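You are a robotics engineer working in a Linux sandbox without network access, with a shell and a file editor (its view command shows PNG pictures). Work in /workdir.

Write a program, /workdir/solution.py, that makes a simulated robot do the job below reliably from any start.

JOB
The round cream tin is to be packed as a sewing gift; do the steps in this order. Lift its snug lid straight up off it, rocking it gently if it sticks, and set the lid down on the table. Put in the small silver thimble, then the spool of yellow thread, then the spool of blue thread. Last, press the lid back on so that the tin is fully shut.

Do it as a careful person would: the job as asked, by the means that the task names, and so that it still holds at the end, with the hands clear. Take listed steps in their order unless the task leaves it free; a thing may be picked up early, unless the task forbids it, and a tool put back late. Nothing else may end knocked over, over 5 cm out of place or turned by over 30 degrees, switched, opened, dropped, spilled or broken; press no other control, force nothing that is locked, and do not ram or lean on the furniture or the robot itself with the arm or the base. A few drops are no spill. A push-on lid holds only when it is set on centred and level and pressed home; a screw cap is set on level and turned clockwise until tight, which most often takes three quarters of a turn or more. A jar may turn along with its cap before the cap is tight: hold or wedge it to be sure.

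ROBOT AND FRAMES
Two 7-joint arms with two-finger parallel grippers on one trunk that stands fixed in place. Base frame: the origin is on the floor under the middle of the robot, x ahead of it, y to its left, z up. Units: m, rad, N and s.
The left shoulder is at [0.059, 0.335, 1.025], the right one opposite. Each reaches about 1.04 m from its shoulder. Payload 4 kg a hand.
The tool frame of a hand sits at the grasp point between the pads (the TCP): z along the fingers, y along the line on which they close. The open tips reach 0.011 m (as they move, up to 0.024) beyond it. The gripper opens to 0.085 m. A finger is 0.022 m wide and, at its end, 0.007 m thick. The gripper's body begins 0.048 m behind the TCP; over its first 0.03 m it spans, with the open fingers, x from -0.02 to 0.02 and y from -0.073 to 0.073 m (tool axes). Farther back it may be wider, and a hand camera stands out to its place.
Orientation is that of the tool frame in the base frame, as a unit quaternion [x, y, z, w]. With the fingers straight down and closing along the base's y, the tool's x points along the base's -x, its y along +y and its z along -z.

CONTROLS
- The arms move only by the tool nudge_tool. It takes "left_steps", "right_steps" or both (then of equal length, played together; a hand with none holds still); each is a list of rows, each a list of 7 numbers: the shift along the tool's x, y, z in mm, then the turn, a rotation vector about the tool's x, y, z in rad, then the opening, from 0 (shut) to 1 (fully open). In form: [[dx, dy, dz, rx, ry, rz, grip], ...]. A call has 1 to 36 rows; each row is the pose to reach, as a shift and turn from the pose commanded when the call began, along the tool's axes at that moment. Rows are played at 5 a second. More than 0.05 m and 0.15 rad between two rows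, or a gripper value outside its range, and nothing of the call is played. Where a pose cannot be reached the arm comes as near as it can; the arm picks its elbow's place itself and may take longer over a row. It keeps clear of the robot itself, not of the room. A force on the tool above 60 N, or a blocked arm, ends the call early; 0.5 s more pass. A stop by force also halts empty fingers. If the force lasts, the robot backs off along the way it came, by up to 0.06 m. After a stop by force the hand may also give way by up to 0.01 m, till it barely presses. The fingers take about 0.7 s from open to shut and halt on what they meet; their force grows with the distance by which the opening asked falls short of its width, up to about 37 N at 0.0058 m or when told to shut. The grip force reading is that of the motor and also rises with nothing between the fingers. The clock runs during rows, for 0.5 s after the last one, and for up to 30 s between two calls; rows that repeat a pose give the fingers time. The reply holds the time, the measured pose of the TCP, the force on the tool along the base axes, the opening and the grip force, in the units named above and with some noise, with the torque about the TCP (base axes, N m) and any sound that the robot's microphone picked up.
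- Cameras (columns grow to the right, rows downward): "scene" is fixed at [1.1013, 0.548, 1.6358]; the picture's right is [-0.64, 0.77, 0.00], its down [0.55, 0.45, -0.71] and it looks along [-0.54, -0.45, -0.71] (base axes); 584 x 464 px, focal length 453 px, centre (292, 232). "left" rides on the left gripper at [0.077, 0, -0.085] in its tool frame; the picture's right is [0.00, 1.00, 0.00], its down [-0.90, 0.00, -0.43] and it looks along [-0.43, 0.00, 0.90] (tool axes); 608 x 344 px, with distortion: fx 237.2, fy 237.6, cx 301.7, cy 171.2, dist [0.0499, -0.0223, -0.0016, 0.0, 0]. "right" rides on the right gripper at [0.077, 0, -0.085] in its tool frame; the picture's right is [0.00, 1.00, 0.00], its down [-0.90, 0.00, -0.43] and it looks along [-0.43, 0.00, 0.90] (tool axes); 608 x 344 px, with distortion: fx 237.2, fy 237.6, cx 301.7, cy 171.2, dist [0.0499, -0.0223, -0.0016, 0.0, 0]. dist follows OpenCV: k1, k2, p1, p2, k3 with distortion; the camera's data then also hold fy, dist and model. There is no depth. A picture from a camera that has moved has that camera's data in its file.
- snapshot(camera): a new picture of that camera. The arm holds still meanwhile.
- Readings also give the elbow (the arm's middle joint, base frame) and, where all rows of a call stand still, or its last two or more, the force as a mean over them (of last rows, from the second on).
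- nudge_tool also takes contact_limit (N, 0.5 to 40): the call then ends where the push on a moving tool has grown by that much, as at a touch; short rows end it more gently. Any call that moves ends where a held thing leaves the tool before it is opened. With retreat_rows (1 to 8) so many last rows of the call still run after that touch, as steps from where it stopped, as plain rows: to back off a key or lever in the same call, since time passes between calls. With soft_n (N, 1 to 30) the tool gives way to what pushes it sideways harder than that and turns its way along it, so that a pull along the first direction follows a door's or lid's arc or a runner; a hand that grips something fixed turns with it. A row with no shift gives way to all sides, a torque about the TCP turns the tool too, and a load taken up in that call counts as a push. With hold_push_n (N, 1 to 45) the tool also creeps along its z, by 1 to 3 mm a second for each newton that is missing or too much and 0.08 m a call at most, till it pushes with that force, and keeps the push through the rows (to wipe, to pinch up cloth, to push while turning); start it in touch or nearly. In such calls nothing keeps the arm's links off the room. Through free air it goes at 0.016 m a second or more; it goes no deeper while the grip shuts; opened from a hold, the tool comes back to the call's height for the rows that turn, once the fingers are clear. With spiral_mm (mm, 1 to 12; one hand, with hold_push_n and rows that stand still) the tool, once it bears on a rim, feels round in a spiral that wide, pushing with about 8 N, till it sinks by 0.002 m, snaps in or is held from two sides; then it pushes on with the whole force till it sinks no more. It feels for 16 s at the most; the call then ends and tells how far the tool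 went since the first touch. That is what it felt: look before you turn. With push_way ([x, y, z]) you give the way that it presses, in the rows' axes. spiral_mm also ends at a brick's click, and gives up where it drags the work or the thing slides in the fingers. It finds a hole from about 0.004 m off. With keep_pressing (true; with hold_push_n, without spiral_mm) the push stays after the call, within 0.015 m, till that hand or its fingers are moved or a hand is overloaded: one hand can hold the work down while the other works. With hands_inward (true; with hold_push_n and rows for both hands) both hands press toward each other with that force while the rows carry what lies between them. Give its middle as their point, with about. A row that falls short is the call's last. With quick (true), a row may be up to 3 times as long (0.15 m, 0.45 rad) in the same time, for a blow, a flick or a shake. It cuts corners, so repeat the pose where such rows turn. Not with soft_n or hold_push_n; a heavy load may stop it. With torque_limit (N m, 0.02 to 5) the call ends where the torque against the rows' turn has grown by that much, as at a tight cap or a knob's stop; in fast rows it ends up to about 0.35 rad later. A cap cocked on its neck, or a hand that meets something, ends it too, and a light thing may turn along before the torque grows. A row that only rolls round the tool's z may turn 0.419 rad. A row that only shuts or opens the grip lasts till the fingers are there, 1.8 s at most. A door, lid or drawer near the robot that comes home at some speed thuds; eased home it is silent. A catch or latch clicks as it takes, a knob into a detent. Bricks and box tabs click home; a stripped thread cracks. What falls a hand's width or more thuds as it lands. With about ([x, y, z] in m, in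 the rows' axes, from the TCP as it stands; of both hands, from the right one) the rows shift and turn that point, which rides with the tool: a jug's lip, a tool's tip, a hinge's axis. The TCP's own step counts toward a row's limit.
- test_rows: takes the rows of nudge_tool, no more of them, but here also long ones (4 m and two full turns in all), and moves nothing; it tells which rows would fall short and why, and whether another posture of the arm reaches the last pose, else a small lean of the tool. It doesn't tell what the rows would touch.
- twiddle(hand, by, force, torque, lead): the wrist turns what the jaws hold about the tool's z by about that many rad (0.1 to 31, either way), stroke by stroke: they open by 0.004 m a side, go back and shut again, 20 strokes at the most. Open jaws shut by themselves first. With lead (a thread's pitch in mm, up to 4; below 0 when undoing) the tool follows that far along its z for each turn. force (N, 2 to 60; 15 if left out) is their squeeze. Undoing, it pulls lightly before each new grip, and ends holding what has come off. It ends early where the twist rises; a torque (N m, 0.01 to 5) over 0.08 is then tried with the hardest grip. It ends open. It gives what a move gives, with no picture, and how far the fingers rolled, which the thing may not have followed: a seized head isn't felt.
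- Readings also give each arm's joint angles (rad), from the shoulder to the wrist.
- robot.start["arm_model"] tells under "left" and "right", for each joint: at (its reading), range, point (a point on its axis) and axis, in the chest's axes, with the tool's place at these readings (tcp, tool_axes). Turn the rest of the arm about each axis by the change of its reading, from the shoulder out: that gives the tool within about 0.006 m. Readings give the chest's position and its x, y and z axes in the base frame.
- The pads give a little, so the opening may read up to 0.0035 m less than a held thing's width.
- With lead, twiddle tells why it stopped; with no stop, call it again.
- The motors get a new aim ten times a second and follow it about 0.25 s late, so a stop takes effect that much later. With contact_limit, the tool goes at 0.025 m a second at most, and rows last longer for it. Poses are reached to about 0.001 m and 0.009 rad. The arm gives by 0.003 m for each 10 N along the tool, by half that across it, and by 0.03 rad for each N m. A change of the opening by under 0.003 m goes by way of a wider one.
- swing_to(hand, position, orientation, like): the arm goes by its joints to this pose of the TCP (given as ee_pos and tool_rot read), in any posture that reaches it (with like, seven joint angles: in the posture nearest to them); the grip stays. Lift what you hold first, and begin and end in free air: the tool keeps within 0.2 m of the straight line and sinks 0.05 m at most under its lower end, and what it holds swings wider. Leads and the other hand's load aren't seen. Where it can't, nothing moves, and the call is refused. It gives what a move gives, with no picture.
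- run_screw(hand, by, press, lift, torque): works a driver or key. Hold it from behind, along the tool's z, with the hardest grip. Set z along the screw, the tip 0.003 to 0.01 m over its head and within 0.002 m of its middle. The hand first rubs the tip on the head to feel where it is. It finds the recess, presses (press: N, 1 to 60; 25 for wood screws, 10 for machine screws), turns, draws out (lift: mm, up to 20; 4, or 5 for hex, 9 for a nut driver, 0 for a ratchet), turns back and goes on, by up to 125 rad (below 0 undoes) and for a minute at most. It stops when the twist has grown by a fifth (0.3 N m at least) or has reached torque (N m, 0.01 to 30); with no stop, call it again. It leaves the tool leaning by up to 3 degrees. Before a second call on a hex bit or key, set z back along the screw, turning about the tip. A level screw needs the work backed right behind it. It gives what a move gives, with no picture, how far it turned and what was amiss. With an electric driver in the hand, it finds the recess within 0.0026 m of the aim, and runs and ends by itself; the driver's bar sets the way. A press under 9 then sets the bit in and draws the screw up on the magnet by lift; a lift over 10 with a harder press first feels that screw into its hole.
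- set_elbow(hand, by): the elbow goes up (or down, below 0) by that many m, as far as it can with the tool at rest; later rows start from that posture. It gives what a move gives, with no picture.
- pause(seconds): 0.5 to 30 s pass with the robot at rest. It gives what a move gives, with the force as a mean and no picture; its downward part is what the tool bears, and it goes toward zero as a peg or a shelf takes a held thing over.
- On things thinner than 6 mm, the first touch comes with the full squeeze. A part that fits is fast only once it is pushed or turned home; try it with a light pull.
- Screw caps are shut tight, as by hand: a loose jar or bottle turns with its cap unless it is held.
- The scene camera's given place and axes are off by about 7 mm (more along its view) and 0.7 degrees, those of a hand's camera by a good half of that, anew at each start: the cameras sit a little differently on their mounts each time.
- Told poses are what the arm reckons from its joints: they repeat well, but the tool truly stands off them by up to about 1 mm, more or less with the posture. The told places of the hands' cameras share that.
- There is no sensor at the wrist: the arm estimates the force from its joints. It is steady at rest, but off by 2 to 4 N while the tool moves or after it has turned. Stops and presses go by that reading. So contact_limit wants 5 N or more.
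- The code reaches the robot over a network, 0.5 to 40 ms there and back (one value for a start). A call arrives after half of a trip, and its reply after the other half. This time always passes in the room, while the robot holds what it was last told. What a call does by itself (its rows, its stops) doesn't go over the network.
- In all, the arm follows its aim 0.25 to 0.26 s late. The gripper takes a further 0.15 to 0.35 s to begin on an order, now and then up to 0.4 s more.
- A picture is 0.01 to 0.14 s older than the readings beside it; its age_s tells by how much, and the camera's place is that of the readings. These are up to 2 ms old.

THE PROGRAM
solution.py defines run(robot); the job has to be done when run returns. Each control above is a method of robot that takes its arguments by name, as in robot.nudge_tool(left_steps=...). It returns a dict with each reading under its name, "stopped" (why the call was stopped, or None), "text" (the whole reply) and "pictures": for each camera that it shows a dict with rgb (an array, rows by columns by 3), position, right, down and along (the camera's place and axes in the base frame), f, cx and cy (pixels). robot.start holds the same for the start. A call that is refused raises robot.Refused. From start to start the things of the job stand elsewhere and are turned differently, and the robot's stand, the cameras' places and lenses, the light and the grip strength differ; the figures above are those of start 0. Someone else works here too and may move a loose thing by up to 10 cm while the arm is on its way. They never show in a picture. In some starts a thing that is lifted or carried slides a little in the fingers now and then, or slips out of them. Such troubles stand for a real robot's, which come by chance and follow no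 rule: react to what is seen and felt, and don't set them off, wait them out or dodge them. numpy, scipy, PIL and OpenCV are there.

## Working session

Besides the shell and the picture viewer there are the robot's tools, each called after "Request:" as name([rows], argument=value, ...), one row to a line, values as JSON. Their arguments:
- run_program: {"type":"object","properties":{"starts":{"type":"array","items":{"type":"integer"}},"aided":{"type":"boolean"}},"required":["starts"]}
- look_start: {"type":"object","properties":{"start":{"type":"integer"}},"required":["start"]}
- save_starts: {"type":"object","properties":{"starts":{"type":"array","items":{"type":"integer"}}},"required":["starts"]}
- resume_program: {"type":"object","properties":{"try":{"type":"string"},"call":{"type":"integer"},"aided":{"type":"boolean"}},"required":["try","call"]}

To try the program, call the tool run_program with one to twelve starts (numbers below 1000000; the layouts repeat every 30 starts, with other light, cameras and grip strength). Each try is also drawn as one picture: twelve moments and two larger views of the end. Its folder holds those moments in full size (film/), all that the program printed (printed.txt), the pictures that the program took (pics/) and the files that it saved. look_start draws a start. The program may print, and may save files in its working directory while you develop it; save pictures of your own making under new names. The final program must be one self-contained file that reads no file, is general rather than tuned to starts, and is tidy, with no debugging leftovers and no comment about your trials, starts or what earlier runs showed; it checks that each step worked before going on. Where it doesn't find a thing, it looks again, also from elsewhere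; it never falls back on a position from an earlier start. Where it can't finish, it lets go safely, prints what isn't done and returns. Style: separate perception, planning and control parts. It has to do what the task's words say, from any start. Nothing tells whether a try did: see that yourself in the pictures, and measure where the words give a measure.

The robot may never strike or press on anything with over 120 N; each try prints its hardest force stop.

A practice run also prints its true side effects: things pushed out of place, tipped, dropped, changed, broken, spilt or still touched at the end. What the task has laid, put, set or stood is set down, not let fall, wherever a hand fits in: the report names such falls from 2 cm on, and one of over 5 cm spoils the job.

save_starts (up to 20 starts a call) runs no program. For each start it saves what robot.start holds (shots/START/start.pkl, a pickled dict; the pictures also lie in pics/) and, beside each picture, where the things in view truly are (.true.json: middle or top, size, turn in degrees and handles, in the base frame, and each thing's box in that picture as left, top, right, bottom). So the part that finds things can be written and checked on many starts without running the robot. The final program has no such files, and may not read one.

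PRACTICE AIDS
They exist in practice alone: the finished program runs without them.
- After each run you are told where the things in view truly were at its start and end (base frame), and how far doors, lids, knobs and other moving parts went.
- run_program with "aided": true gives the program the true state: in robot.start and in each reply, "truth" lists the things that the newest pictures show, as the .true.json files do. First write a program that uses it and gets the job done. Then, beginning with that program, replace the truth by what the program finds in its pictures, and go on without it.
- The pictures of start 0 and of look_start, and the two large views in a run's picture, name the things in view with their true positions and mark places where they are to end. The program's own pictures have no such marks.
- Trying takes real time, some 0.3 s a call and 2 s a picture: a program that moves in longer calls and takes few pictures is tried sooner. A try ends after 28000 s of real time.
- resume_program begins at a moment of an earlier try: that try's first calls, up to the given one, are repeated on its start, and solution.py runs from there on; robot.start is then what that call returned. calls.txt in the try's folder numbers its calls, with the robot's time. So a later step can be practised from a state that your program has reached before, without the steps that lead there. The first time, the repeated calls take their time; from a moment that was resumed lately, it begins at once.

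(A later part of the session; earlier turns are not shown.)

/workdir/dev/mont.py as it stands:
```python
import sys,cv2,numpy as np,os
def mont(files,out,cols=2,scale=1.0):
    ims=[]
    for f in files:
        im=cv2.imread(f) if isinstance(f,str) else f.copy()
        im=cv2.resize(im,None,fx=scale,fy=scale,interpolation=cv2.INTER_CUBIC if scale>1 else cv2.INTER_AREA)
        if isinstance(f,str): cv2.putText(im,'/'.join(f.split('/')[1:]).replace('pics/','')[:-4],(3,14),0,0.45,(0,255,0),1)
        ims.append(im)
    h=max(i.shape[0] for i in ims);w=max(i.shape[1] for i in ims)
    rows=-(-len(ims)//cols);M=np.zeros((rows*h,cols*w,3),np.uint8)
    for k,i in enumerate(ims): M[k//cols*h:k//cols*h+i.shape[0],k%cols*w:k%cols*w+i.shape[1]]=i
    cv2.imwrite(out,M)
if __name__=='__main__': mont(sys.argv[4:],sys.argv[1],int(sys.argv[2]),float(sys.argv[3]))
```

```bash
cd /workdir; cat src/40_job.py
```

```text
# =============================================================================
# Control: the job
# =============================================================================

TRIES = 7
PRESS_FORCES = (22.0, 35.0)


class Job:
    """What is known of the things, and the steps. Each step looks afresh, so it can be tried again after a setback."""

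    def __init__(self, robot):
        self.rig = Rig(robot)
        self.hands = {side: Hand(self.rig, side) for side in SIDES}
        self.tin = at_height(WORK_AREA.mean(axis=(0, 1)), TABLE_Z)
        self.lid = None
        self.lid_level = True
        self.bare_spots = None
        self.loose = {}
        self.vain_places = []
        self.in_transit = None
        self.packed = {}            # with places counted from the tin's middle
        self.tin_look = None

    # ---- Looking -------------------------------------------------------------

    def stand_by(self, side):
        hand, pose = self.hands[side], lookout_pose(side, self.tin)
        if np.linalg.norm(hand.pose.point - pose.point) > 0.04 or hand.pose.pitch != pose.pitch:
            try:
                hand.move(pose, opening=FULL_OPENING)
            finally:
                hand.untangle()
        return hand

    def use(self, side):
        self.stand_by(OTHER_SIDE[side])
        return self.hands[side]

    def overviews(self):
        """Views of the table: first from where the hands stand by, then from one other place after another."""
        yield [self.stand_by(side).view() for side in SIDES]
        for side, pose in further_lookouts(self.tin):
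            hand = self.use(side)
            hand.move(pose, opening=FULL_OPENING)
            yield [hand.view()]

    def ring_guesses(self, ring, overviews):
        for views in overviews:
            yield from filter(reachable, spot_rings(views + [View(self.rig.picture("scene"))], ring))

    def look_down_on(self, ring, place, side=None, pitch=0.0):
        """View a ring from right above: where it was last, else wherever one shows."""
        tried = []
        for guess in chain([place], self.ring_guesses(ring, self.overviews())):
            while len(tried) < 8 and all(flat_distance(guess, other) > 0.005 for other in tried):
                tried.append(guess)
                hand = self.use(side or nearest_side(guess, self.tin))
                hand.move(peering_pose(hand.side, guess, pitch), opening=FULL_OPENING)
                view = hand.view()
                circle = sight_ring(view, ring, guess)
                _dbg("ring", ring.name, circle)
                if circle and flat_distance(circle.centre, guess) < 0.012:
                    return view, circle
                guess = circle.centre if circle else guess
        raise Setback(f"the {ring.name} is not in sight")

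    def look_at_lid(self, side=None):
        _, circle = self.look_down_on(LID_RING, self.lid + LID_EDGE * UP, side)
        self.lid, self.lid_level = lid_place(circle), np.linalg.norm(circle.slope) < 0.04

    def look_into_tin(self, side, pitch=0.0):
        view, rim = self.look_down_on(TIN_RING, at_height(self.tin, TIN_RIM_Z), side, pitch)
        self.tin, self.tin_look = at_height(rim.centre, TABLE_Z), TinLook(side, view, rim)

    def note_items(self, views, area):
        """Update where the unpacked items are; gives the kinds that were seen."""
        seen = set()
        for kind in PACKING_ORDER[len(self.packed):]:
            item = likeliest([sighting for view in views for sighting in sight_items(view, kind, area, self.tin, self.lid)
                              if reachable(sighting.item.foot) and self.worth_a_try(sighting.item)])
            if item:
                self.loose[kind] = item
                seen.add(kind)
        return seen

    def worth_a_try(self, item):
        return sum(vain.kind == item.kind and flat_distance(vain.foot, item.foot) < 0.012 for vain in self.vain_places) < 2

    def scan_table(self, wanted):
        """Look over the table until all wanted items have been seen."""
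        missing = set(wanted)
        for views in self.overviews():
            missing -= self.note_items(views, WORK_AREA)
            self.bare_spots = self.bare_spots or bare_table(views, self.tin)
            if not missing:
                return
        raise Setback("not in sight: " + ", ".join(kind.name for kind in missing))

    def survey(self):
        first_views = [hand.view() for hand in self.hands.values()]
        shut_lid = LID_RING._replace(heights=LID_RING.heights[:1])
        centre = next(self.ring_guesses(shut_lid, chain([first_views], self.overviews())), None)
        if centre is None:
            raise Setback("the tin is not in sight")
        self.tin, self.lid = at_height(centre, TABLE_Z), at_height(centre, LID_HOME_Z)
        self.scan_table(PACKING_ORDER)

    # ---- The lid -------------------------------------------------------------

    def lid_is_aside(self):
        return (self.lid[2] == TABLE_Z and self.lid_level and flat_distance(self.lid, self.tin) > 2 * LID_RADIUS
                and all(flat_distance(self.lid, item.foot) > LID_RADIUS + 0.02 for item in self.loose.values()))

    def lid_is_seated(self):
        return self.lid[2] < LID_HOME_Z + 0.007 and self.lid_level and flat_distance(self.lid, self.tin) < 0.01

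    def parking_spot(self):
        spot = plan_parking(*self.bare_spots, self.tin, self.lid, self.loose.values())
        if spot is None:
            self.bare_spots = None
            self.scan_table(())
            raise Setback("there is no free spot for the lid")
        return spot

    def take_lid(self, hand, pitch):
        """Grip the knob, after a last look from just above it."""
        hand.move(knob_grasp(hand.side, self.lid, pitch).raised(0.02), STEADY, opening=0.04)
        circle = fit_ring(hand.view(), LID_RING, self.lid + LID_EDGE * UP)
        _dbg("lid close", circle)
        if circle is None or flat_distance(circle.centre, self.lid) > 0.005:
            raise Setback("the lid is no longer where it was seen")
        self.lid = at_height(circle.centre, self.lid[2])
        hand.pick(knob_grasp(hand.side, self.lid, pitch), 2 * KNOB_RADIUS)

    def work_lid_loose(self, hand, watcher, before):
        """Draw the lid straight up; if the tin comes along, set it back and rock the lid."""
        for _ in range(4):
            hand.move(hand.taken_at.raised(0.008), CREEP)
            if tin_stayed(before, watcher.view(), self.tin) and not self.rig.lid_fast:
                break
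            hand.move(hand.taken_at.raised(0.002), CREEP)
            hand.rock()
        hand.move(hand.taken_at.raised(0.02), CREEP)
        if self.rig.lid_fast and not tin_stayed(before, watcher.view(), self.tin):
            raise Setback("the lid sticks")

    def carry_lid(self, hand, place):
        """Carry the gripped lid level to above a place; gives the pose in which it rests there."""
        rest = knob_grasp(hand.side, place, hand.pose.pitch)
        try:
            hand.rise()
            hand.move(rest.at_z(CARRY_Z), STEADY)
        finally:
            self.lid = at_height(hand.point, TIN_RIM_Z)
        return rest

    def set_lid_aside(self):
        side = nearest_side(self.lid, self.parking_spot())
        self.look_at_lid(side)
        if self.lid_is_aside():
            return
        if self.lid[2] == LID_HOME_Z:
            self.tin = at_height(self.lid, TABLE_Z)
        spot, seated = self.parking_spot(), self.lid_is_seated()
        side = side if knob_pitch(side, [self.lid, spot]) is not None else nearest_side(self.lid, spot)
        hand, watcher = self.use(side), self.hands[OTHER_SIDE[side]]
        before = watcher.view()
        self.take_lid(hand, knob_pitch(side, [self.lid, spot]))
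        if seated:
            self.work_lid_loose(hand, watcher, before)
        hand.put_down(self.carry_lid(hand, spot), 0.045)
        self.lid = spot
        hand.rise(STEADY)
        self.look_at_lid(side)
        if not self.lid_is_aside():
            raise Setback("the lid does not lie free on the table")

    def centre_lid(self, hand, rim):
        """Bring the held lid to just above the rim, centred on it; gives the pose in which it would be home."""
        home = rim.centre + (LID_HOME_Z + LID_EDGE - TIN_RIM_Z) * UP
        for _ in range(5):
            lid = sight_ring(hand.view(), LID_RING, hand.point - (KNOB_WAIST - LID_EDGE) * UP)
            _dbg("held lid", lid, lid and np.degrees(lid.slope - rim.slope), lid and 1000 * (home - lid.centre))
            if lid is None or np.linalg.norm(lid.slope - rim.slope) > 0.05:
                raise Setback("the lid hangs askew")
            way = home - lid.centre
            seat = hand.pose.at(hand.pose.point + way)
            if np.hypot(way[0], way[1]) < 0.0008 and way[2] > -0.025:
                return seat
            hand.move(seat.raised(0.022), SLOW)
        raise Setback("the lid does not settle over the tin")

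    def seat_lid(self, side):
        pitch = knob_pitch(side, [self.lid, self.tin]) or 0.0
        self.look_into_tin(side, pitch)
        hand, watcher = self.use(side), self.hands[OTHER_SIDE[side]]
        before = watcher.view()
        self.look_at_lid(side)
        self.take_lid(hand, pitch)
        self.carry_lid(hand, self.tin)
        if not tin_stayed(before, watcher.view(), self.tin):
            raise Setback("the tin is no longer where it was seen")
        seat = self.centre_lid(hand, self.tin_look.rim)
        if hand.feel(seat.raised(0.004)) and hand.point[2] > seat.point[2] + 0.007:
            raise Setback("the lid caught on the rim")
        hand.set_fingers(0.036)
        self.lid = at_height(self.tin, LID_HOME_Z)

    def press_lid(self, side):
        """Press with the finger tips on both sides of the knob."""
        hand = self.use(side)
        home = knob_grasp(side, at_height(self.lid, LID_HOME_Z), hand.pose.pitch)
        if hand.point[2] > home.point[2] + 0.012:
            hand.move(home.raised(0.012), SLOW, opening=0.036)
        for force in PRESS_FORCES:
            hand.feel(home.raised(-0.025), force=force)
            hand.move(home.raised(0.008), SLOW)
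            if self.rig.lid_fast:
                break
        hand.rise(STEADY)

    def close_tin(self):
        if not self.lid_is_aside():
            self.look_at_lid()
        if not self.lid_is_aside() and not self.lid_is_seated():
            self.set_lid_aside()
        side = nearest_side(self.lid, self.tin)
        if self.lid_is_aside():
            self.seat_lid(side)
        self.press_lid(side)
        self.look_at_lid(side)
        if not (self.lid_is_seated() and self.lid[2] == LID_HOME_Z and self.rig.lid_fast):
            raise Setback("the lid has not snapped home")

    # ---- Thimble and spools --------------------------------------------------

    def grasp_for(self, item, sides=SIDES, clutter=()):
        others = [obstacle for other in self.loose.values() if other.kind != item.kind for obstacle in item_obstacles(other)]
        obstacles = tin_obstacles(self.tin) + lid_obstacles(self.lid) + others
        return plan_grasp(item, self.tin, obstacles, sides, clutter_obstacles(clutter))

    def slot_for(self, side, item, pitch):
        obstacles = tin_obstacles(self.tin) + button_obstacles(find_buttons(self.tin_look.view, self.tin))
        for packed in self.packed.values():
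            obstacles += item_obstacles(packed._replace(foot=packed.foot + self.tin))
        waiting = [self.loose[kind] for kind in PACKING_ORDER[len(self.packed) + 1:] if kind in self.loose]
        later = [(plan[0], other, plan[1].pitch) for other, plan in zip(waiting, map(self.grasp_for, waiting)) if plan]
        return plan_slot(side, item, pitch, self.tin, obstacles, later)

    def lose_sight_of(self, kind, why):
        self.vain_places.append(self.loose.pop(kind))
        return Setback(why)

    def home_in(self, hand, kind, grasp):
        """Follow an item with the hand's camera until the fingers stand right over it; gives the grasp."""
        for _ in range(4):
            expected = self.loose[kind]
            hand.rise(STEADY)
            hand.move(grasp._replace(pitch=0.0).at_z(CARRY_Z), opening=FULL_OPENING)
            view = hand.view()
            if kind not in self.note_items([view], area_around(expected.foot, 0.16)):
                break
            item = self.loose[kind]
            plan = self.grasp_for(item, [hand.side], clutter_around(view, item, self.loose.values()))
            if plan is None:
                raise Setback(f"the {hand.side} hand has no room to take it")
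            grasp = plan[1]
            if flat_distance(item.foot, expected.foot) > 0.02:
                continue
            hand.move(grasp.at_z(CARRY_Z), opening=approach_opening(kind))
            hand.move(grasp.at_z(item.foot[2] + kind.length + 0.02), STEADY)
            close = ItemFinder(hand.view(), kind).recheck(item)
            _dbg("close", close, grasp)
            if close.score > (0.45 if kind == THIMBLE else 0.3):
                return grasp.at(grasp.point + close.item.foot - item.foot)
        raise self.lose_sight_of(kind, "it is not where it was seen")

    def note_arrival(self, kind, expected=None):
        """Look into the tin for the item that has left the hand."""
        before = self.tin_look
        self.look_into_tin(before.side)
        item = find_newcomer(kind, before, self.tin_look) or expected
        self.in_transit = None
        if item:
            self.packed[kind] = item._replace(foot=item.foot - self.tin)

    def pack(self, kind):
        if self.in_transit == kind:
            self.note_arrival(kind)
        if kind in self.packed:
            return
        if kind not in self.loose:
            self.scan_table([kind])
        plan = self.grasp_for(self.loose[kind])
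        if plan is None:
            raise self.lose_sight_of(kind, "neither hand has room to take it")
        hand = self.use(plan[0])
        if self.tin_look is None or self.tin_look.side != hand.side:
            self.look_into_tin(hand.side)
        grasp = self.home_in(hand, kind, plan[1])
        item = self.loose[kind]
        slot = self.slot_for(hand.side, item, grasp.pitch)
        _dbg("slot", slot.point - self.tin, slot)
        self.vain_places.append(self.loose.pop(kind))
        hand.pick(grasp, 2 * kind.radius)
        self.in_transit = kind
        hand.rise(STEADY)
        hand.move(slot.at_z(CARRY_Z), STEADY)
        rim = fit_ring(hand.view(), TIN_RING, self.tin_look.rim.centre)
        _dbg("rim with item", rim)
        if rim is None or flat_distance(rim.centre, self.tin) > 0.006:
            raise Setback("the tin is no longer where it was seen")
        hand.put_down(slot, release_opening(kind))
        hand.rise()
        self.note_arrival(kind, Item(kind, at_height(slot.point, TIN_FLOOR_Z), item.heading and slot.yaw))

    # ---- Running the steps ---------------------------------------------------

    def recover(self):
        """After a setback: both hands empty and clear of the things, as far as that can be done."""
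        for hand in self.hands.values():
            for _ in range(3):
                try:
                    hand.back_off()
                    break
                except Setback as setback:
                    print(f"Backing off: {setback}.")

    def persist(self, task, step):
        for _ in range(TRIES):
            try:
                step()
                return True
            except Setback as setback:
                print(f"Setback in '{task}': {setback}.")
                self.recover()
        return False

    def withdraw(self):
        for side in SIDES:
            self.stand_by(side)


def run(robot):
    job = Job(robot)
    steps = {"find the things": job.survey, "set the lid aside": job.set_lid_aside}
    steps.update({f"put in the {kind.name}": partial(job.pack, kind) for kind in PACKING_ORDER})
    steps["press the lid on"] = job.close_tin
    undone = list(steps)
    while undone and job.persist(undone[0], steps[undone[0]]):
        undone.pop(0)
    job.persist("take the hands away", job.withdraw)
    print("Not done: " + ", ".join(undone) + "." if undone else "The tin is packed and shut.")
```

```bash
cd /workdir; cat src/10_view.py src/11_round.py
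```

```text
# =============================================================================
# Perception: cameras
# =============================================================================

class View:
    """A picture together with the geometry of its camera."""

    def __init__(self, picture, mount_error=(0.0, 0.0, 0.0, 0.0)):
        """mount_error: the camera's shift along its own axes, then its roll."""
        axes = np.array([picture["right"], picture["down"], picture["along"]], float)
        self.rgb = np.asarray(picture["rgb"], np.float32)
        self.position = picture["position"] + mount_error[:3] @ axes
        self.axes = Rotation.from_rotvec(mount_error[3] * axes[2]).apply(axes)
        self.focal = np.array([picture["f"], picture.get("fy", picture["f"])], float)
        self.centre = np.array([picture["cx"], picture["cy"]], float) - 0.5
        self.distortion = np.array(picture.get("dist", np.zeros(5)), float)
        self.clear = np.ones(self.rgb.shape[:2], np.float32)

    def distorted(self, flat):
        k1, k2, p1, p2, k3 = self.distortion
        x, y = flat[..., 0], flat[..., 1]
        square = np.minimum(x * x + y * y, 2.6)
        gain = 1 + square * (k1 + square * (k2 + square * k3))
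        return np.stack([x * gain + 2 * p1 * x * y + p2 * (square + 2 * x * x),
                         y * gain + 2 * p2 * x * y + p1 * (square + 2 * y * y)], axis=-1)

    def project(self, points):
        local = (points - self.position) @ self.axes.T
        flat = np.clip(local[..., :2] / np.maximum(local[..., 2:], 1e-4), -8, 8)
        return self.distorted(flat) * self.focal + self.centre

    def sees(self, points):
        return sample(self.clear, self.project(points)) > 0.99

    def blank(self, corners):
        """Ignore the part of the picture that a convex body covers."""
        outline = cv2.convexHull(self.project(corners).round().astype(np.int32))
        cv2.fillConvexPoly(self.clear, outline, 0)
        cv2.polylines(self.clear, [outline], True, 0, 4)

    def pixel_size(self, point):
        return (point - self.position) @ self.axes[2] / self.focal[0]


class Tool(NamedTuple):
    """A hand as its readings give it."""
    tcp: np.ndarray
    rotation: Rotation
    opening: float

    def to_base(self, points):
        return self.tcp + self.rotation.apply(points)


def hand_view(picture, tool, mount_error):
    """The view of a hand's camera, corrected by its mount's error, with the fingers blanked out."""
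    view = View(picture, mount_error)
    for block in finger_blocks(tool.opening):
        view.blank(tool.to_base(block))
    return view


def finger_blocks(opening):
    """Corners of convex blocks that cover the fingers and their links, in tool axes."""
    gap, tip = opening / 2, tip_reach(opening)
    sections = [(0.011, [(gap, tip - 0.002), (gap + 0.007, tip - 0.002), (gap + 0.007, tip - 0.038), (gap, tip - 0.038)]),
                (0.008, [(gap + 0.007, tip - 0.006), (gap + 0.013, tip - 0.008), (gap + 0.016, tip - 0.018),
                         (gap + 0.016, tip - 0.045), (gap + 0.002, tip - 0.045)]),
                (0.014, [(gap + 0.002, tip - 0.044), (gap + 0.006, tip - 0.037), (gap + 0.016, tip - 0.041),
                         (0.024, -0.09), (0.002, -0.09)]),
                (0.013, [(gap + 0.008, tip - 0.044), (gap + 0.028, tip - 0.046), (gap + 0.035, tip - 0.052),
                         (0.072, -0.09), (0.012, -0.09)]),
                (0.020, [(0.0, -0.073), (0.06, -0.073), (0.06, -0.09), (0.0, -0.09)])]
    return [np.array([(x, side * y, z) for x in (-half_width, half_width) for y, z in outline])
            for half_width, outline in sections for side in (-1, 1)]


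def sample(image, pixels):
    """An image's values at pixels (..., 2) that need not be whole; zero outside it."""
    count = pixels.size // 2
    table = np.resize(np.asarray(pixels, np.float32), (count // 256 + 1, 256, 2))
    values = cv2.remap(image, table, None, cv2.INTER_LINEAR)
    return values.reshape((-1,) + image.shape[2:])[:count].reshape(pixels.shape[:-1] + image.shape[2:])


def find_mount_error(picture, tool):
    """How clearly the light strips on the pads' sides show, and by them how the hand's camera sits off its place."""
    inner, outer = tool.opening / 2 + 0.0012, tool.opening / 2 + 0.0065
    rear = tip_reach(tool.opening) - 0.0375
    lengthwise = rear + np.linspace(0.002, 0.022, 8)
    edges = ([(inner, z, 1, 0) for z in lengthwise] + [(outer, z, -1, 0) for z in lengthwise]
             + [(y, rear, 0, 1) for y in np.linspace(inner + 0.001, outer - 0.001, 8)])
    points = tool.to_base([(FINGER_HALF_WIDTH, side * y, z) for y, z, _, _ in edges for side in (-1, 1)])
    inward = tool.rotation.apply([(0, side * y, z) for _, _, y, z in edges for side in (-1, 1)])
    view = View(picture)
    lightness = cv2.GaussianBlur(view.rgb.min(axis=2), (0, 0), 0.8)

    def contrast(shifts, roll, step):
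        unroll = Rotation.from_rotvec(roll * view.axes[2]).as_matrix()
        offsets = points - view.position - (shifts @ view.axes)[..., None, :]
        light, dark = (sample(lightness, view.project(view.position + (offsets + way * inward) @ unroll))
                       for way in (step, -step))
        return np.arcsinh((light - dark) / 8).mean(axis=-1)

    grid = 0.001 * np.mgrid[-14:15, -14:15, -22:23:2].reshape(3, -1).T
    start = np.r_[grid[np.argmax(contrast(grid, 0.0, 0.001))], 0.0]
    simplex = start + np.eye(5, 4) * [0.0005, 0.0005, 0.001, 0.01]
    best = minimize(lambda error: -contrast(error[:3], error[3], 0.0005), start, method="Nelder-Mead",
                    options={"initial_simplex": simplex, "xatol": 5e-5})
    return -best.fun, best.x


CELL = 0.0025
WORK_AREA = np.moveaxis(np.mgrid[0.15:1.05:CELL, -0.9:0.9:CELL], 0, -1)


def area_around(centre, reach, cell=CELL):
    return centre[:2] + np.moveaxis(np.mgrid[-reach:reach:cell, -reach:reach:cell], 0, -1)


def from_above(view, image, area, z):
    """An image as it would look from straight above if all of it lay at height z, and where it is known."""
    pixels = view.project(at_height(area, z)).astype(np.float32)
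    seen = cv2.remap(view.clear, pixels, None, cv2.INTER_NEAREST)
    return cv2.remap(image, pixels, None, cv2.INTER_LINEAR, borderMode=cv2.BORDER_REPLICATE), seen


def peaks(values, area, least, apart, count):
    """The cells with the highest values, no two of them close together, the highest first."""
    values, found = values.copy(), []
    while len(found) < count and values.max() > least:
        found.append(area[np.unravel_index(np.argmax(values), values.shape)])
        values[flat_distance(area, found[-1]) < apart] = -np.inf
    return found


def drum(centre, radius, heights):
    """Points around an upright cylinder at these heights."""
    angles = np.linspace(0, 2 * np.pi, 96, endpoint=False)
    ring = centre[:2] + radius * np.c_[np.cos(angles), np.sin(angles)]
    return np.concatenate([at_height(ring, z) for z in heights])


def edge_field(view):
    """Per pixel, an edge's strength (0 to 1) times the cosine and sine of twice its angle."""
    image = cv2.GaussianBlur(np.sqrt(view.rgb + 10), (0, 0), 0.6)
    gx, gy = (cv2.Scharr(image, -1, *order, scale=1 / 32) for order in ((1, 0), (0, 1)))
    square = (gx * gx + gy * gy).sum(axis=2)
    field = np.dstack([(gy * gy - gx * gx).sum(axis=2), -(2 * gx * gy).sum(axis=2)])
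    return field * (view.clear / (square + 0.35 * np.sqrt(square) + 0.02))[..., None]


# =============================================================================
# Perception: tin and lid
# =============================================================================

class Ring(NamedTuple):
    """A large round outline: the heights it may lie at, and whether it is lighter inside than outside."""
    name: str
    radius: float
    heights: tuple
    light: bool


LID_RING = Ring("lid", 0.099, (LID_HOME_Z + LID_EDGE, TABLE_Z + LID_EDGE, TIN_RIM_Z + LID_EDGE), True)
TIN_RING = Ring("open tin", 0.0967, (TIN_RIM_Z,), False)


class Circle(NamedTuple):
    """A ring as it was seen: its rise along x and y, and the share of it that lies on edges."""
    centre: np.ndarray
    slope: np.ndarray
    support: float


def circle_votes(view, area, radius, z):
    """For each cell of an area: the share of a level circle around it that runs along edges."""
    cell = area[1, 0, 0] - area[0, 0, 0]
    image, seen = from_above(view, np.log(view.rgb + 25), area, z)
    gx, gy = np.gradient(cv2.GaussianBlur(image, (0, 0), 0.8), axis=(0, 1))
    weight = cv2.erode(seen, np.ones((3, 3), np.uint8)) / ((gx * gx + gy * gy).sum(axis=2) + 0.003)
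    reach = int(radius / cell) + 3
    x, y = np.mgrid[-reach:reach + 1, -reach:reach + 1]
    ring = np.exp(-(np.hypot(x, y) - radius / cell) ** 2) * np.exp(2j * np.arctan2(y, x))
    ring /= np.abs(ring).sum()
    return (cv2.filter2D(weight * (gx * gx - gy * gy).sum(axis=2), -1, ring.real, borderType=cv2.BORDER_CONSTANT)
            + cv2.filter2D(weight * (2 * gx * gy).sum(axis=2), -1, ring.imag, borderType=cv2.BORDER_CONSTANT))


def spot_rings(views, ring):
    """Rough centres at which the views agree on such a ring, the likeliest at each height first."""
    for z in ring.heights:
        agreed = 0.0
        for view in views:
            votes = np.maximum(circle_votes(view, WORK_AREA, ring.radius, z) - 0.1, 0)
            nearness = 0.8 / np.linalg.norm(at_height(WORK_AREA, z) - view.position, axis=2)
            agreed = agreed + cv2.dilate(votes, np.ones((17, 17), np.uint8)) + np.minimum(nearness, 2) * votes
        yield from (at_height(centre, z) for centre in peaks(agreed, WORK_AREA, 0.5, ring.radius, 2))


def nearest_edges(view, points, reach):
    """The sharpest colour step within reach (pixels) across a closed outline.

    Gives the steps' pixels, the ways across, how much lighter it is inside (0 without a step), and which are in view.
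    """
    pixels = view.project(points)
    across = unit(np.roll(pixels, -1, axis=0) - np.roll(pixels, 1, axis=0))[:, ::-1] * [1, -1]
    steps = np.arange(-reach - 4, reach + 4.01, 0.5)
    lines = pixels[:, None] + steps[:, None] * across[:, None]
    colours = sample(view.rgb, lines)
    sharpness = np.linalg.norm(ndimage.gaussian_filter1d(colours, 1.6, axis=1, order=1), axis=2)
    rows, peak = np.arange(len(points)), 8 + np.argmax(sharpness[:, 8:-8], axis=1)
    before, top, after = (sharpness[rows, peak + step] for step in (-1, 0, 1))
    offset = steps[peak] + 0.25 * (after - before) / np.maximum(2 * top - before - after, 1e-6)
    seen = sample(view.clear, lines).min(axis=1) > 0.99
    sound = seen & (top > 1.5) & (top >= np.maximum(before, after))
    lighter = (colours[rows, peak + 8] - colours[rows, peak - 8]).mean(axis=1)
    return (pixels + offset[:, None] * across)[sound], across[sound], lighter[sound], sound, seen


def fit_ring(view, ring, centre, slope=(0.0, 0.0)):
    """Draw a ring from a rough place onto the edges in a view; None if they do not bear it out."""
    spokes = drum(np.zeros(2), ring.radius, [0.0])

    def outline(values):
        normal = unit(np.r_[-values[3:], 1.0])
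        return values[:3] + spokes - np.outer(spokes @ normal / (1 + normal[2]), normal + UP)

    def misses(values):
        return ((view.project(outline(values)[sound]) - edges) * across).sum(axis=1)

    fit = np.r_[centre, slope]
    for reach in (12, 6, 3, 2):
        edges, across, lighter, sound, seen = nearest_edges(view, outline(fit), reach)
        if sound.sum() < 24:
            return None
        fit = least_squares(misses, fit, loss="cauchy", f_scale=reach / 5, x_scale=[1, 1, 1, 10, 10], max_nfev=30).x
    support = (np.abs(misses(fit)) < 1.0).sum() / max(seen.sum(), 48)
    return Circle(fit[:3], fit[3:], support) if support > 0.6 and (np.median(lighter) > 0) == ring.light else None


def sight_ring(view, ring, expected):
    """The ring in a view from above, where it is expected or else near there; or None."""
    found = fit_ring(view, ring, expected)
    if found and found.support > 0.85:
        return found
    area = area_around(expected, 0.3)
    others = [fit_ring(view, ring, at_height(centre, z)) for z in ring.heights
              for centre in peaks(circle_votes(view, area, ring.radius, z), area, 0.1, 0.03, 2)]
    return max(filter(None, [found] + others), key=lambda circle: circle.support, default=None)


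def lid_place(circle):
    """The lid's place from its outline; a height that nearly is the table's or the shut one is taken as that."""
    place = circle.centre - LID_EDGE * UP
    return at_height(place, next((z for z in (TABLE_Z, LID_HOME_Z) if abs(place[2] - z) < 0.003), place[2]))


def tin_stayed(before, after, tin):
    """Whether the tin's foot shows at the same place in two views from one spot."""
    band = np.concatenate([drum(tin, TIN_RADIUS + out, [TABLE_Z]) for out in np.arange(-0.008, 0.008, 0.001)])
    band = band[unit(band - tin) @ unit(at_height(before.position - tin, 0)) > 0.4]
    first, second = (sample(edge_field(view), view.project(band)).ravel() for view in (before, after))
    _dbg("stayed", unit(first) @ unit(second), before.sees(band).mean())
    return before.sees(band).mean() < 0.3 or unit(first) @ unit(second) > 0.5
```

```bash
cd /workdir; cat src/12_items.py src/13_room.py; cat dev/data.py
```

```text
# =============================================================================
# Perception: thimble and spools
# =============================================================================

LIKELY = 0.4


class Sighting(NamedTuple):
    item: Item
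    score: float


def ramp(values, low, high):
    return np.clip((values - low) / (high - low), 0, 1)


def body_colour(view, kind):
    """Per pixel, from 0 to 1: how much it looks like the body of such an item and unlike its surroundings."""
    own = np.log(cv2.GaussianBlur(view.rgb, (0, 0), 0.7) + 12)
    extra = own - np.log(cv2.medianBlur(view.rgb.astype(np.uint8), 61) + np.float32(12))
    blueness, yellowness = np.float32([-1, 0, 1]), np.float32([-1.5, 2.5, -1])
    red, green, blue = cv2.split(own)
    if kind == BLUE_SPOOL:
        return ramp(np.minimum(blue - red, 3 * (green - red)), 0.3, 0.8)
    if kind == YELLOW_SPOOL:
        return ramp(np.minimum(extra @ yellowness, green - blue - 1.2 * np.abs(red - green)), 0.08, 0.35)
    colourless = 1 - ramp(np.maximum(1.5 * own @ blueness, np.abs(own @ yellowness)), 0.2, 0.35)
    greyer = ramp(extra @ blueness, 0.02, 0.2) * (1 - 0.5 * ramp(extra[..., 1], 0.0, 0.25))
    darker = ramp(-extra[..., 1], 0.08, 0.35) * ramp(extra @ blueness, -0.35, -0.15)
    return colourless * (0.7 * greyer + 0.4 * darker)


class Drafts:
    """How an item would show in a view, for rows of (x, y) if it stands or (x, y, heading) if it lies."""

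    HALF_TURN = np.linspace(-90, 90, 9)

    def __init__(self, view, kind, places, z):
        self.view = view
        if places.shape[1] == 2:
            self.middles, axes = at_height(places, z + kind.length / 2), np.tile(UP, (len(places), 1))
        else:
            self.middles = at_height(places, z + kind.radius)
            axes = at_height(np.c_[np.cos(places[:, 2]), np.sin(places[:, 2])], 0.0)
        eye = view.position - self.middles
        self.eye_height = (eye * axes).sum(axis=1, keepdims=True)
        front = unit(eye - self.eye_height * axes)
        self.eye_radius = (eye * front).sum(axis=1, keepdims=True)
        self.frames = np.stack([front, np.cross(axes, front), axes], axis=1)
        profile = np.array(kind.profile) - [kind.length / 2, 0]
        toward_eye = np.where(self.eye_height[..., None] > 0, profile, profile[::-1])
        self.far, self.near, self.face = (toward_eye[:, [index]] for index in (1, 2, 3))
        overhangs = self.face[..., 1:] > self.near[..., 1:]
        self.lip = np.where(overhangs, self.near * [1, 0] + self.face * [0, 1], self.face)

    def marks(self, levels, degrees):
        """Pixels at (height, radius) and angles round from the front, and which the near face does not hide."""
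        height, radius, angles = np.broadcast_arrays(levels[..., 0], levels[..., 1], np.radians(degrees))
        x, y = radius * np.cos(angles), radius * np.sin(angles)
        share = (self.lip[..., 0] - height) / (self.eye_height - height + 1e-9)
        shown = (share <= 0) | (np.hypot(x + share * (self.eye_radius - x), y - share * y) > self.lip[..., 1])
        return self.view.project(self.middles[:, None] + np.stack([x, y, height], axis=-1) @ self.frames), shown

    def along_body(self, *shares):
        return self.far + np.array(shares)[:, None] * (self.near - self.far)

    def outline(self):
        sides = [self.marks(self.along_body(*np.linspace(0, 1, 6)), angle) for angle in (-88, 88)]
        return sides + [self.marks(self.face, self.HALF_TURN + 180), self.marks(self.lip, self.HALF_TURN),
                        self.marks(self.far, 0.9 * self.HALF_TURN)]

    def inside(self, with_face):
        body = self.marks(self.along_body(*np.repeat([0.15, 0.4, 0.65, 0.85], 4)), [-55, -18, 18, 55] * 4)
        face = self.marks(self.face * [1, 0.7], np.arange(0, 360, 45))
        return [np.concatenate(pair, axis=1) for pair in zip(body, face)] if with_face else body

    def halo(self):
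        return np.concatenate([self.marks(self.along_body(-0.1) + [0, 0.005], self.HALF_TURN)[0],
                               self.marks(self.along_body(0.35, 0.35, 0.7, 0.7) + [0, 0.005], [-90, 90] * 2)[0],
                               self.marks(self.along_body(1.2) + [0, 0.006], self.HALF_TURN + 180)[0]], axis=1)


class ItemFinder:
    """Matches one kind of item to a view: by its outline, and by its colour or by what has changed."""

    def __init__(self, view, kind, change=None):
        self.view, self.kind = view, kind
        self.edges = edge_field(view)
        self.evidence = (body_colour(view, kind) if change is None else change) * view.clear
        self.with_face = kind == THIMBLE or change is not None
        self.wants_calm = kind == THIMBLE and change is None
        red, green, blue = cv2.split(np.log(cv2.GaussianBlur(view.rgb, (0, 0), 1.0) + 25))
        self.tone = np.dstack([blue - red, 2 * green - blue - red, 0.2 * green])

    def outline_match(self, lines):
        steps = np.concatenate([np.diff(pixels, axis=1) for pixels, _ in lines], axis=1)
        starts = np.concatenate([pixels[:, :-1] for pixels, _ in lines], axis=1)
        lengths = np.concatenate([shown[:, 1:] for _, shown in lines], axis=1) * np.linalg.norm(steps, axis=2)
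        angles = 2 * np.arctan2(steps[..., 1], steps[..., 0])
        field = sample(self.edges, starts + steps / 2)
        return np.average(field[..., 0] * np.cos(angles) + field[..., 1] * np.sin(angles), 1, lengths + 1e-6)

    def scores(self, places, z):
        drafts = Drafts(self.view, self.kind, places, z)
        (pixels, shown), halo = drafts.inside(self.with_face), drafts.halo()
        inside = (sample(self.evidence, pixels) * shown).sum(axis=1) / (shown.sum(axis=1) + 1)
        scores = self.outline_match(drafts.outline()) + 0.5 * (inside - sample(self.evidence, halo).mean(axis=1))
        if self.wants_calm:
            unrest = (np.linalg.norm(sample(self.tone, halo).std(axis=1), axis=1)
                      + 0.3 * np.linalg.norm(sample(self.edges, halo), axis=2).mean(axis=1))
            scores -= 0.24 * ramp(unrest, 0.05, 0.25)
        return scores - (0.08 if places.shape[1] == 3 else 0.0)

    def polish(self, place, z):
        """Climb from a rough place to the best match nearby."""
        moves = np.reshape(np.meshgrid(*[[0, -1, 1, -2, 2]] * len(place)), (len(place), -1)).T * [1, 1, 80][:len(place)]
        for step in (0.0012, 0.0006, 0.0003):
            scores = self.scores(place + step * moves, z)
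            place = place + step * moves[np.argmax(scores)]
        return Sighting(Item(self.kind, at_height(place, z), *place[2:]), scores.max())

    def recheck(self, item):
        place = item.foot[:2] if item.heading is None else np.r_[item.foot[:2], item.heading]
        return self.polish(place, item.foot[2])

    def seeds(self, area, allowed, z):
        """Cells where the evidence forms a patch that is no larger than the item."""
        evidence, seen = from_above(self.view, cv2.blur(self.evidence, (3, 3)), area, z + self.kind.radius)
        evidence = cv2.GaussianBlur(evidence * seen, (0, 0), 0.003 / CELL)
        span = int(0.95 * self.kind.length / CELL)
        ring = cv2.circle(np.zeros((2 * span + 1,) * 2, np.uint8), (span, span), span, 1)
        around = 0.1 + 0.3 * cv2.dilate(evidence, ring) + cv2.filter2D(evidence, -1, ring / ring.sum())
        return peaks(allowed * evidence / around * cv2.blur(seen, (span, span)) ** 2, area, 0.6, 0.022, 20)

    def search(self, area, allowed, z):
        """Sightings, standing and lying, among the allowed cells of a level area."""
        reach = self.kind.radius + 0.006
        standing = np.mgrid[-reach:reach:0.0015, -reach:reach:0.0015].reshape(2, -1).T
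        lying = np.mgrid[-reach:reach:0.003, -reach:reach:0.003, 0:2 * np.pi:np.pi / 8].reshape(3, -1).T
        return [self.polish(places[np.argmax(self.scores(places, z))], z) for seed in self.seeds(area, allowed, z)
                for places in (standing + seed, lying + np.r_[seed, 0])]


def sight_items(view, kind, area, tin, lid):
    """Likely sightings of an item outside the tin, on the table or on the lid."""
    view.blank(drum(tin, LID_RADIUS, (TABLE_Z, TIN_RIM_Z + 0.002)))
    view.blank(drum(lid, KNOB_RADIUS + 0.004, (lid[2] + LID_EDGE, lid[2] + KNOB_TOP)))
    finder = ItemFinder(view, kind)
    near = flat_distance(area, view.position) < 1.3 * (view.position[2] - TABLE_Z)
    on_lid = (flat_distance(area, lid) < LID_RADIUS) & (lid[2] == TABLE_Z)
    sightings = finder.search(area, near & ~on_lid, TABLE_Z) + finder.search(area, near & on_lid, TABLE_Z + LID_HEIGHT)
    _dbg("sight", kind.name, [(np.round(s.item.foot, 3).tolist(), s.item.heading and round(s.item.heading, 1), round(s.score, 2)) for s in sorted(sightings, key=lambda s: -s.score)[:3]])
    return [sighting for sighting in sightings if sighting.score > LIKELY]


def likeliest(sightings):
    return max(sightings, key=lambda sighting: sighting.score).item if sightings else None


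# =============================================================================
# Perception: free room on the table and in the tin
# =============================================================================

def not_plain_wood(image, seen):
    """The cells of a top view that have another hue than wood, or lie on an outline stronger than its grain."""
    smooth = cv2.GaussianBlur(cv2.medianBlur(image.astype(np.uint8), 9).astype(np.float32), (0, 0), 1.0)
    red, green, blue = cv2.split(np.log(smooth + 25))
    tone = np.dstack([blue - red, 2 * green - blue - red, 0.4 * green])
    rough = np.sqrt(np.square(np.gradient(tone, axis=(0, 1))).sum(axis=(0, 3))) * seen
    outlines, _ = ndimage.label(rough > 0.025)
    strong = np.isin(outlines, outlines[rough > 0.06])
    return seen & (strong | (red - blue < 0.04) | (green - red > 0.1))


def bare_table(views, tin):
    """Spots of plain wood, joined to where the tin stands, and how much room the lid would have there."""
    known = np.zeros(WORK_AREA.shape[:2], bool)
    taken = np.zeros_like(known)
    for view in views:
        image, seen = from_above(view, view.rgb, WORK_AREA, TABLE_Z)
        seen = ndimage.binary_erosion(seen, iterations=2)
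        known |= seen
        taken |= not_plain_wood(image, seen)
    width = ndimage.distance_transform_edt(known & ~taken) * CELL
    patches, _ = ndimage.label(width > 0.015)
    joined = np.isin(patches, patches[(patches > 0) & (flat_distance(WORK_AREA, tin) < 2 * TIN_RADIUS)])
    fits = joined & (width > LID_RADIUS)
    return at_height(WORK_AREA[fits], TABLE_Z), width[fits] - LID_RADIUS


def clutter_around(view, item, items):
    """Places near an item where something unknown lies on the table."""
    for other in items:
        reach, top = (0.004 + other.kind.radius, other.kind.length) if other.heading is None else (
            0.7 * other.kind.length, 2 * other.kind.radius)
        view.blank(drum(other.foot, reach, (other.foot[2], other.foot[2] + top)))
    area = area_around(item.foot, 0.07)
    image, seen = from_above(view, view.rgb, area, TABLE_Z + 0.005)
    foreign = not_plain_wood(image, ndimage.binary_erosion(seen, iterations=2))
    return area[::3, ::3][foreign[::3, ::3]]


def find_buttons(view, tin):
    """The places of the loose buttons on the tin's floor."""
    area = area_around(tin, 0.11, 0.001)
    votes = circle_votes(view, area, BUTTON_RADIUS - 0.0005, TIN_FLOOR_Z + BUTTON_HEIGHT - 0.001)
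    return peaks(votes * (flat_distance(area, tin) < 0.08), area, 0.4, 0.016, 8)


class TinLook(NamedTuple):
    """A look down into the open tin."""
    side: str
    view: View
    rim: Circle

    def floor_pixels(self):
        return self.view.project(drum(self.rim.centre, 0.06, [TIN_FLOOR_Z]))


def find_newcomer(kind, before, after):
    """The item that has come into the tin between two looks by the same hand, or None."""
    warp, _ = cv2.findHomography(before.floor_pixels(), after.floor_pixels())
    old = cv2.warpPerspective(before.view.rgb, warp, after.view.clear.shape[::-1])
    difference = np.log(after.view.rgb + 20) - np.log(old + 20)
    difference = cv2.GaussianBlur(difference, (0, 0), 1.0) - cv2.GaussianBlur(difference, (0, 0), 20.0)
    finder = ItemFinder(after.view, kind, change=ramp(np.linalg.norm(difference, axis=2), 0.08, 0.4))
    area = area_around(after.rim.centre, 0.14)
    sightings = finder.search(area, flat_distance(area, after.rim.centre) < 0.09, TIN_FLOOR_Z)
    _dbg("newcomer", kind.name, [(np.round(s.item.foot, 3).tolist(), s.item.heading and round(s.item.heading, 1), round(s.score, 2)) for s in sorted(sightings, key=lambda s: -s.score)[:3]])
    return likeliest([sighting for sighting in sightings if sighting.score > 0.3])
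import json,glob,os,pickle,sys,numpy as np,cv2
sys.path.insert(0,'/workdir/dev')
from mont import mont
def src():
    g={'_dbg':lambda *a:None}
    exec(compile(''.join(open(f).read() for f in sorted(glob.glob('/workdir/src/[0-3]*.py'))),'/workdir/all.py','exec'),g)
    open('/workdir/all.py','w').write(''.join(open(f).read() for f in sorted(glob.glob('/workdir/src/[0-3]*.py'))))
    src.g=g
    return {k:v for k,v in g.items() if not k.startswith('__')}
def pic(f):
    p=json.load(open(f[:-4]+'.json')); p['rgb']=cv2.imread(f)[:,:,::-1].copy(); return p
class Shot:
    def __init__(s,f,cam,truth,reading,tag='',k=0):
        s.f,s.cam,s.truth,s.reading,s.tag,s.k=f,cam,truth or [],reading,tag,k
        s.name=f.split('/')[-3].replace('start','')+'/'+f.split('/')[-1][:-4]
    @property
    def pic(s): return pic(s.f)
    @property
    def opening(s): return s.reading.get(s.cam+'_opening')
    @property
    def tool(s): g=src.g; return g['Tool'](np.array(s.reading[s.cam+'_ee_pos']),g['Rotation'].from_quat(s.reading[s.cam+'_tool_rot']),s.opening)
    @property
    def view(s):
        g=src.g
        if s.cam=='scene': return g['View'](s.pic)
        if s.first.f not in MOUNT: MOUNT[s.first.f]=g['find_mount_error'](s.first.pic,s.first.tool)[1]
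        return g['hand_view'](s.pic,s.tool,MOUNT[s.first.f])
    def T(s,n): return [t for t in s.truth if t['name']==n]
MOUNT={}
def link(out):
    for s in out: s.first=[u for u in out if u.cam==s.cam][0]
    return out
def load_run(d):
    log=json.load(open(d+'/log.json')); fs=sorted(glob.glob(d+'/pics/*.png'))
    out=[Shot(f,f[:-4].split('_')[-1],log[0]['truth'],log[0]['reading'],'start',0) for f in fs[:3]]
    out+=[Shot(f,e['cam'],e['truth'],e['reading'],e['tag'],k+1) for k,(f,e) in enumerate(zip(fs[3:],log[1:]))]
    return link(out)
def load_shot(n):
    d=f'/workdir/shots/{n}'; r=pickle.load(open(d+'/start.pkl','rb')); r.pop('pictures')
    tr=[]
    for c in('scene','left','right'):
        for t in json.load(open(f'{d}/pics/000_{c}.true.json'))['things']:
            if not any(u['centre']==t['centre'] for u in tr): tr.append(t)
    return link([Shot(f'{d}/pics/000_{c}.png',c,tr,r,'start') for c in('left','right','scene')])
RUNS=[d for d in sorted(glob.glob('/workdir/runs/00[789]*')) if os.path.exists(d+'/log.json') and len(glob.glob(d+'/pics/*.png'))>20]
def bgr(v): return np.ascontiguousarray(np.clip(v.rgb,0,255).astype(np.uint8)[:,:,::-1])
def crop(im,c,half,scale,label=None):
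    M=np.array([[scale,0,(half-c[0])*scale],[0,scale,(half-c[1])*scale]],float)
    o=cv2.warpAffine(im,M,(int(2*half*scale),)*2,flags=cv2.INTER_CUBIC)
    if label: cv2.putText(o,label,(2,11),0,0.38,(0,255,0),1)
    return o,(lambda p:(np.asarray(p)*scale+M[:,2]))
def dots(im,px,col=(0,0,255),r=1):
    for p in np.reshape(px,(-1,2)):
        if np.all(np.abs(p)<5000): cv2.circle(im,(int(round(p[0]*16)),int(round(p[1]*16))),r*16,col,-1,cv2.LINE_AA,4)
```

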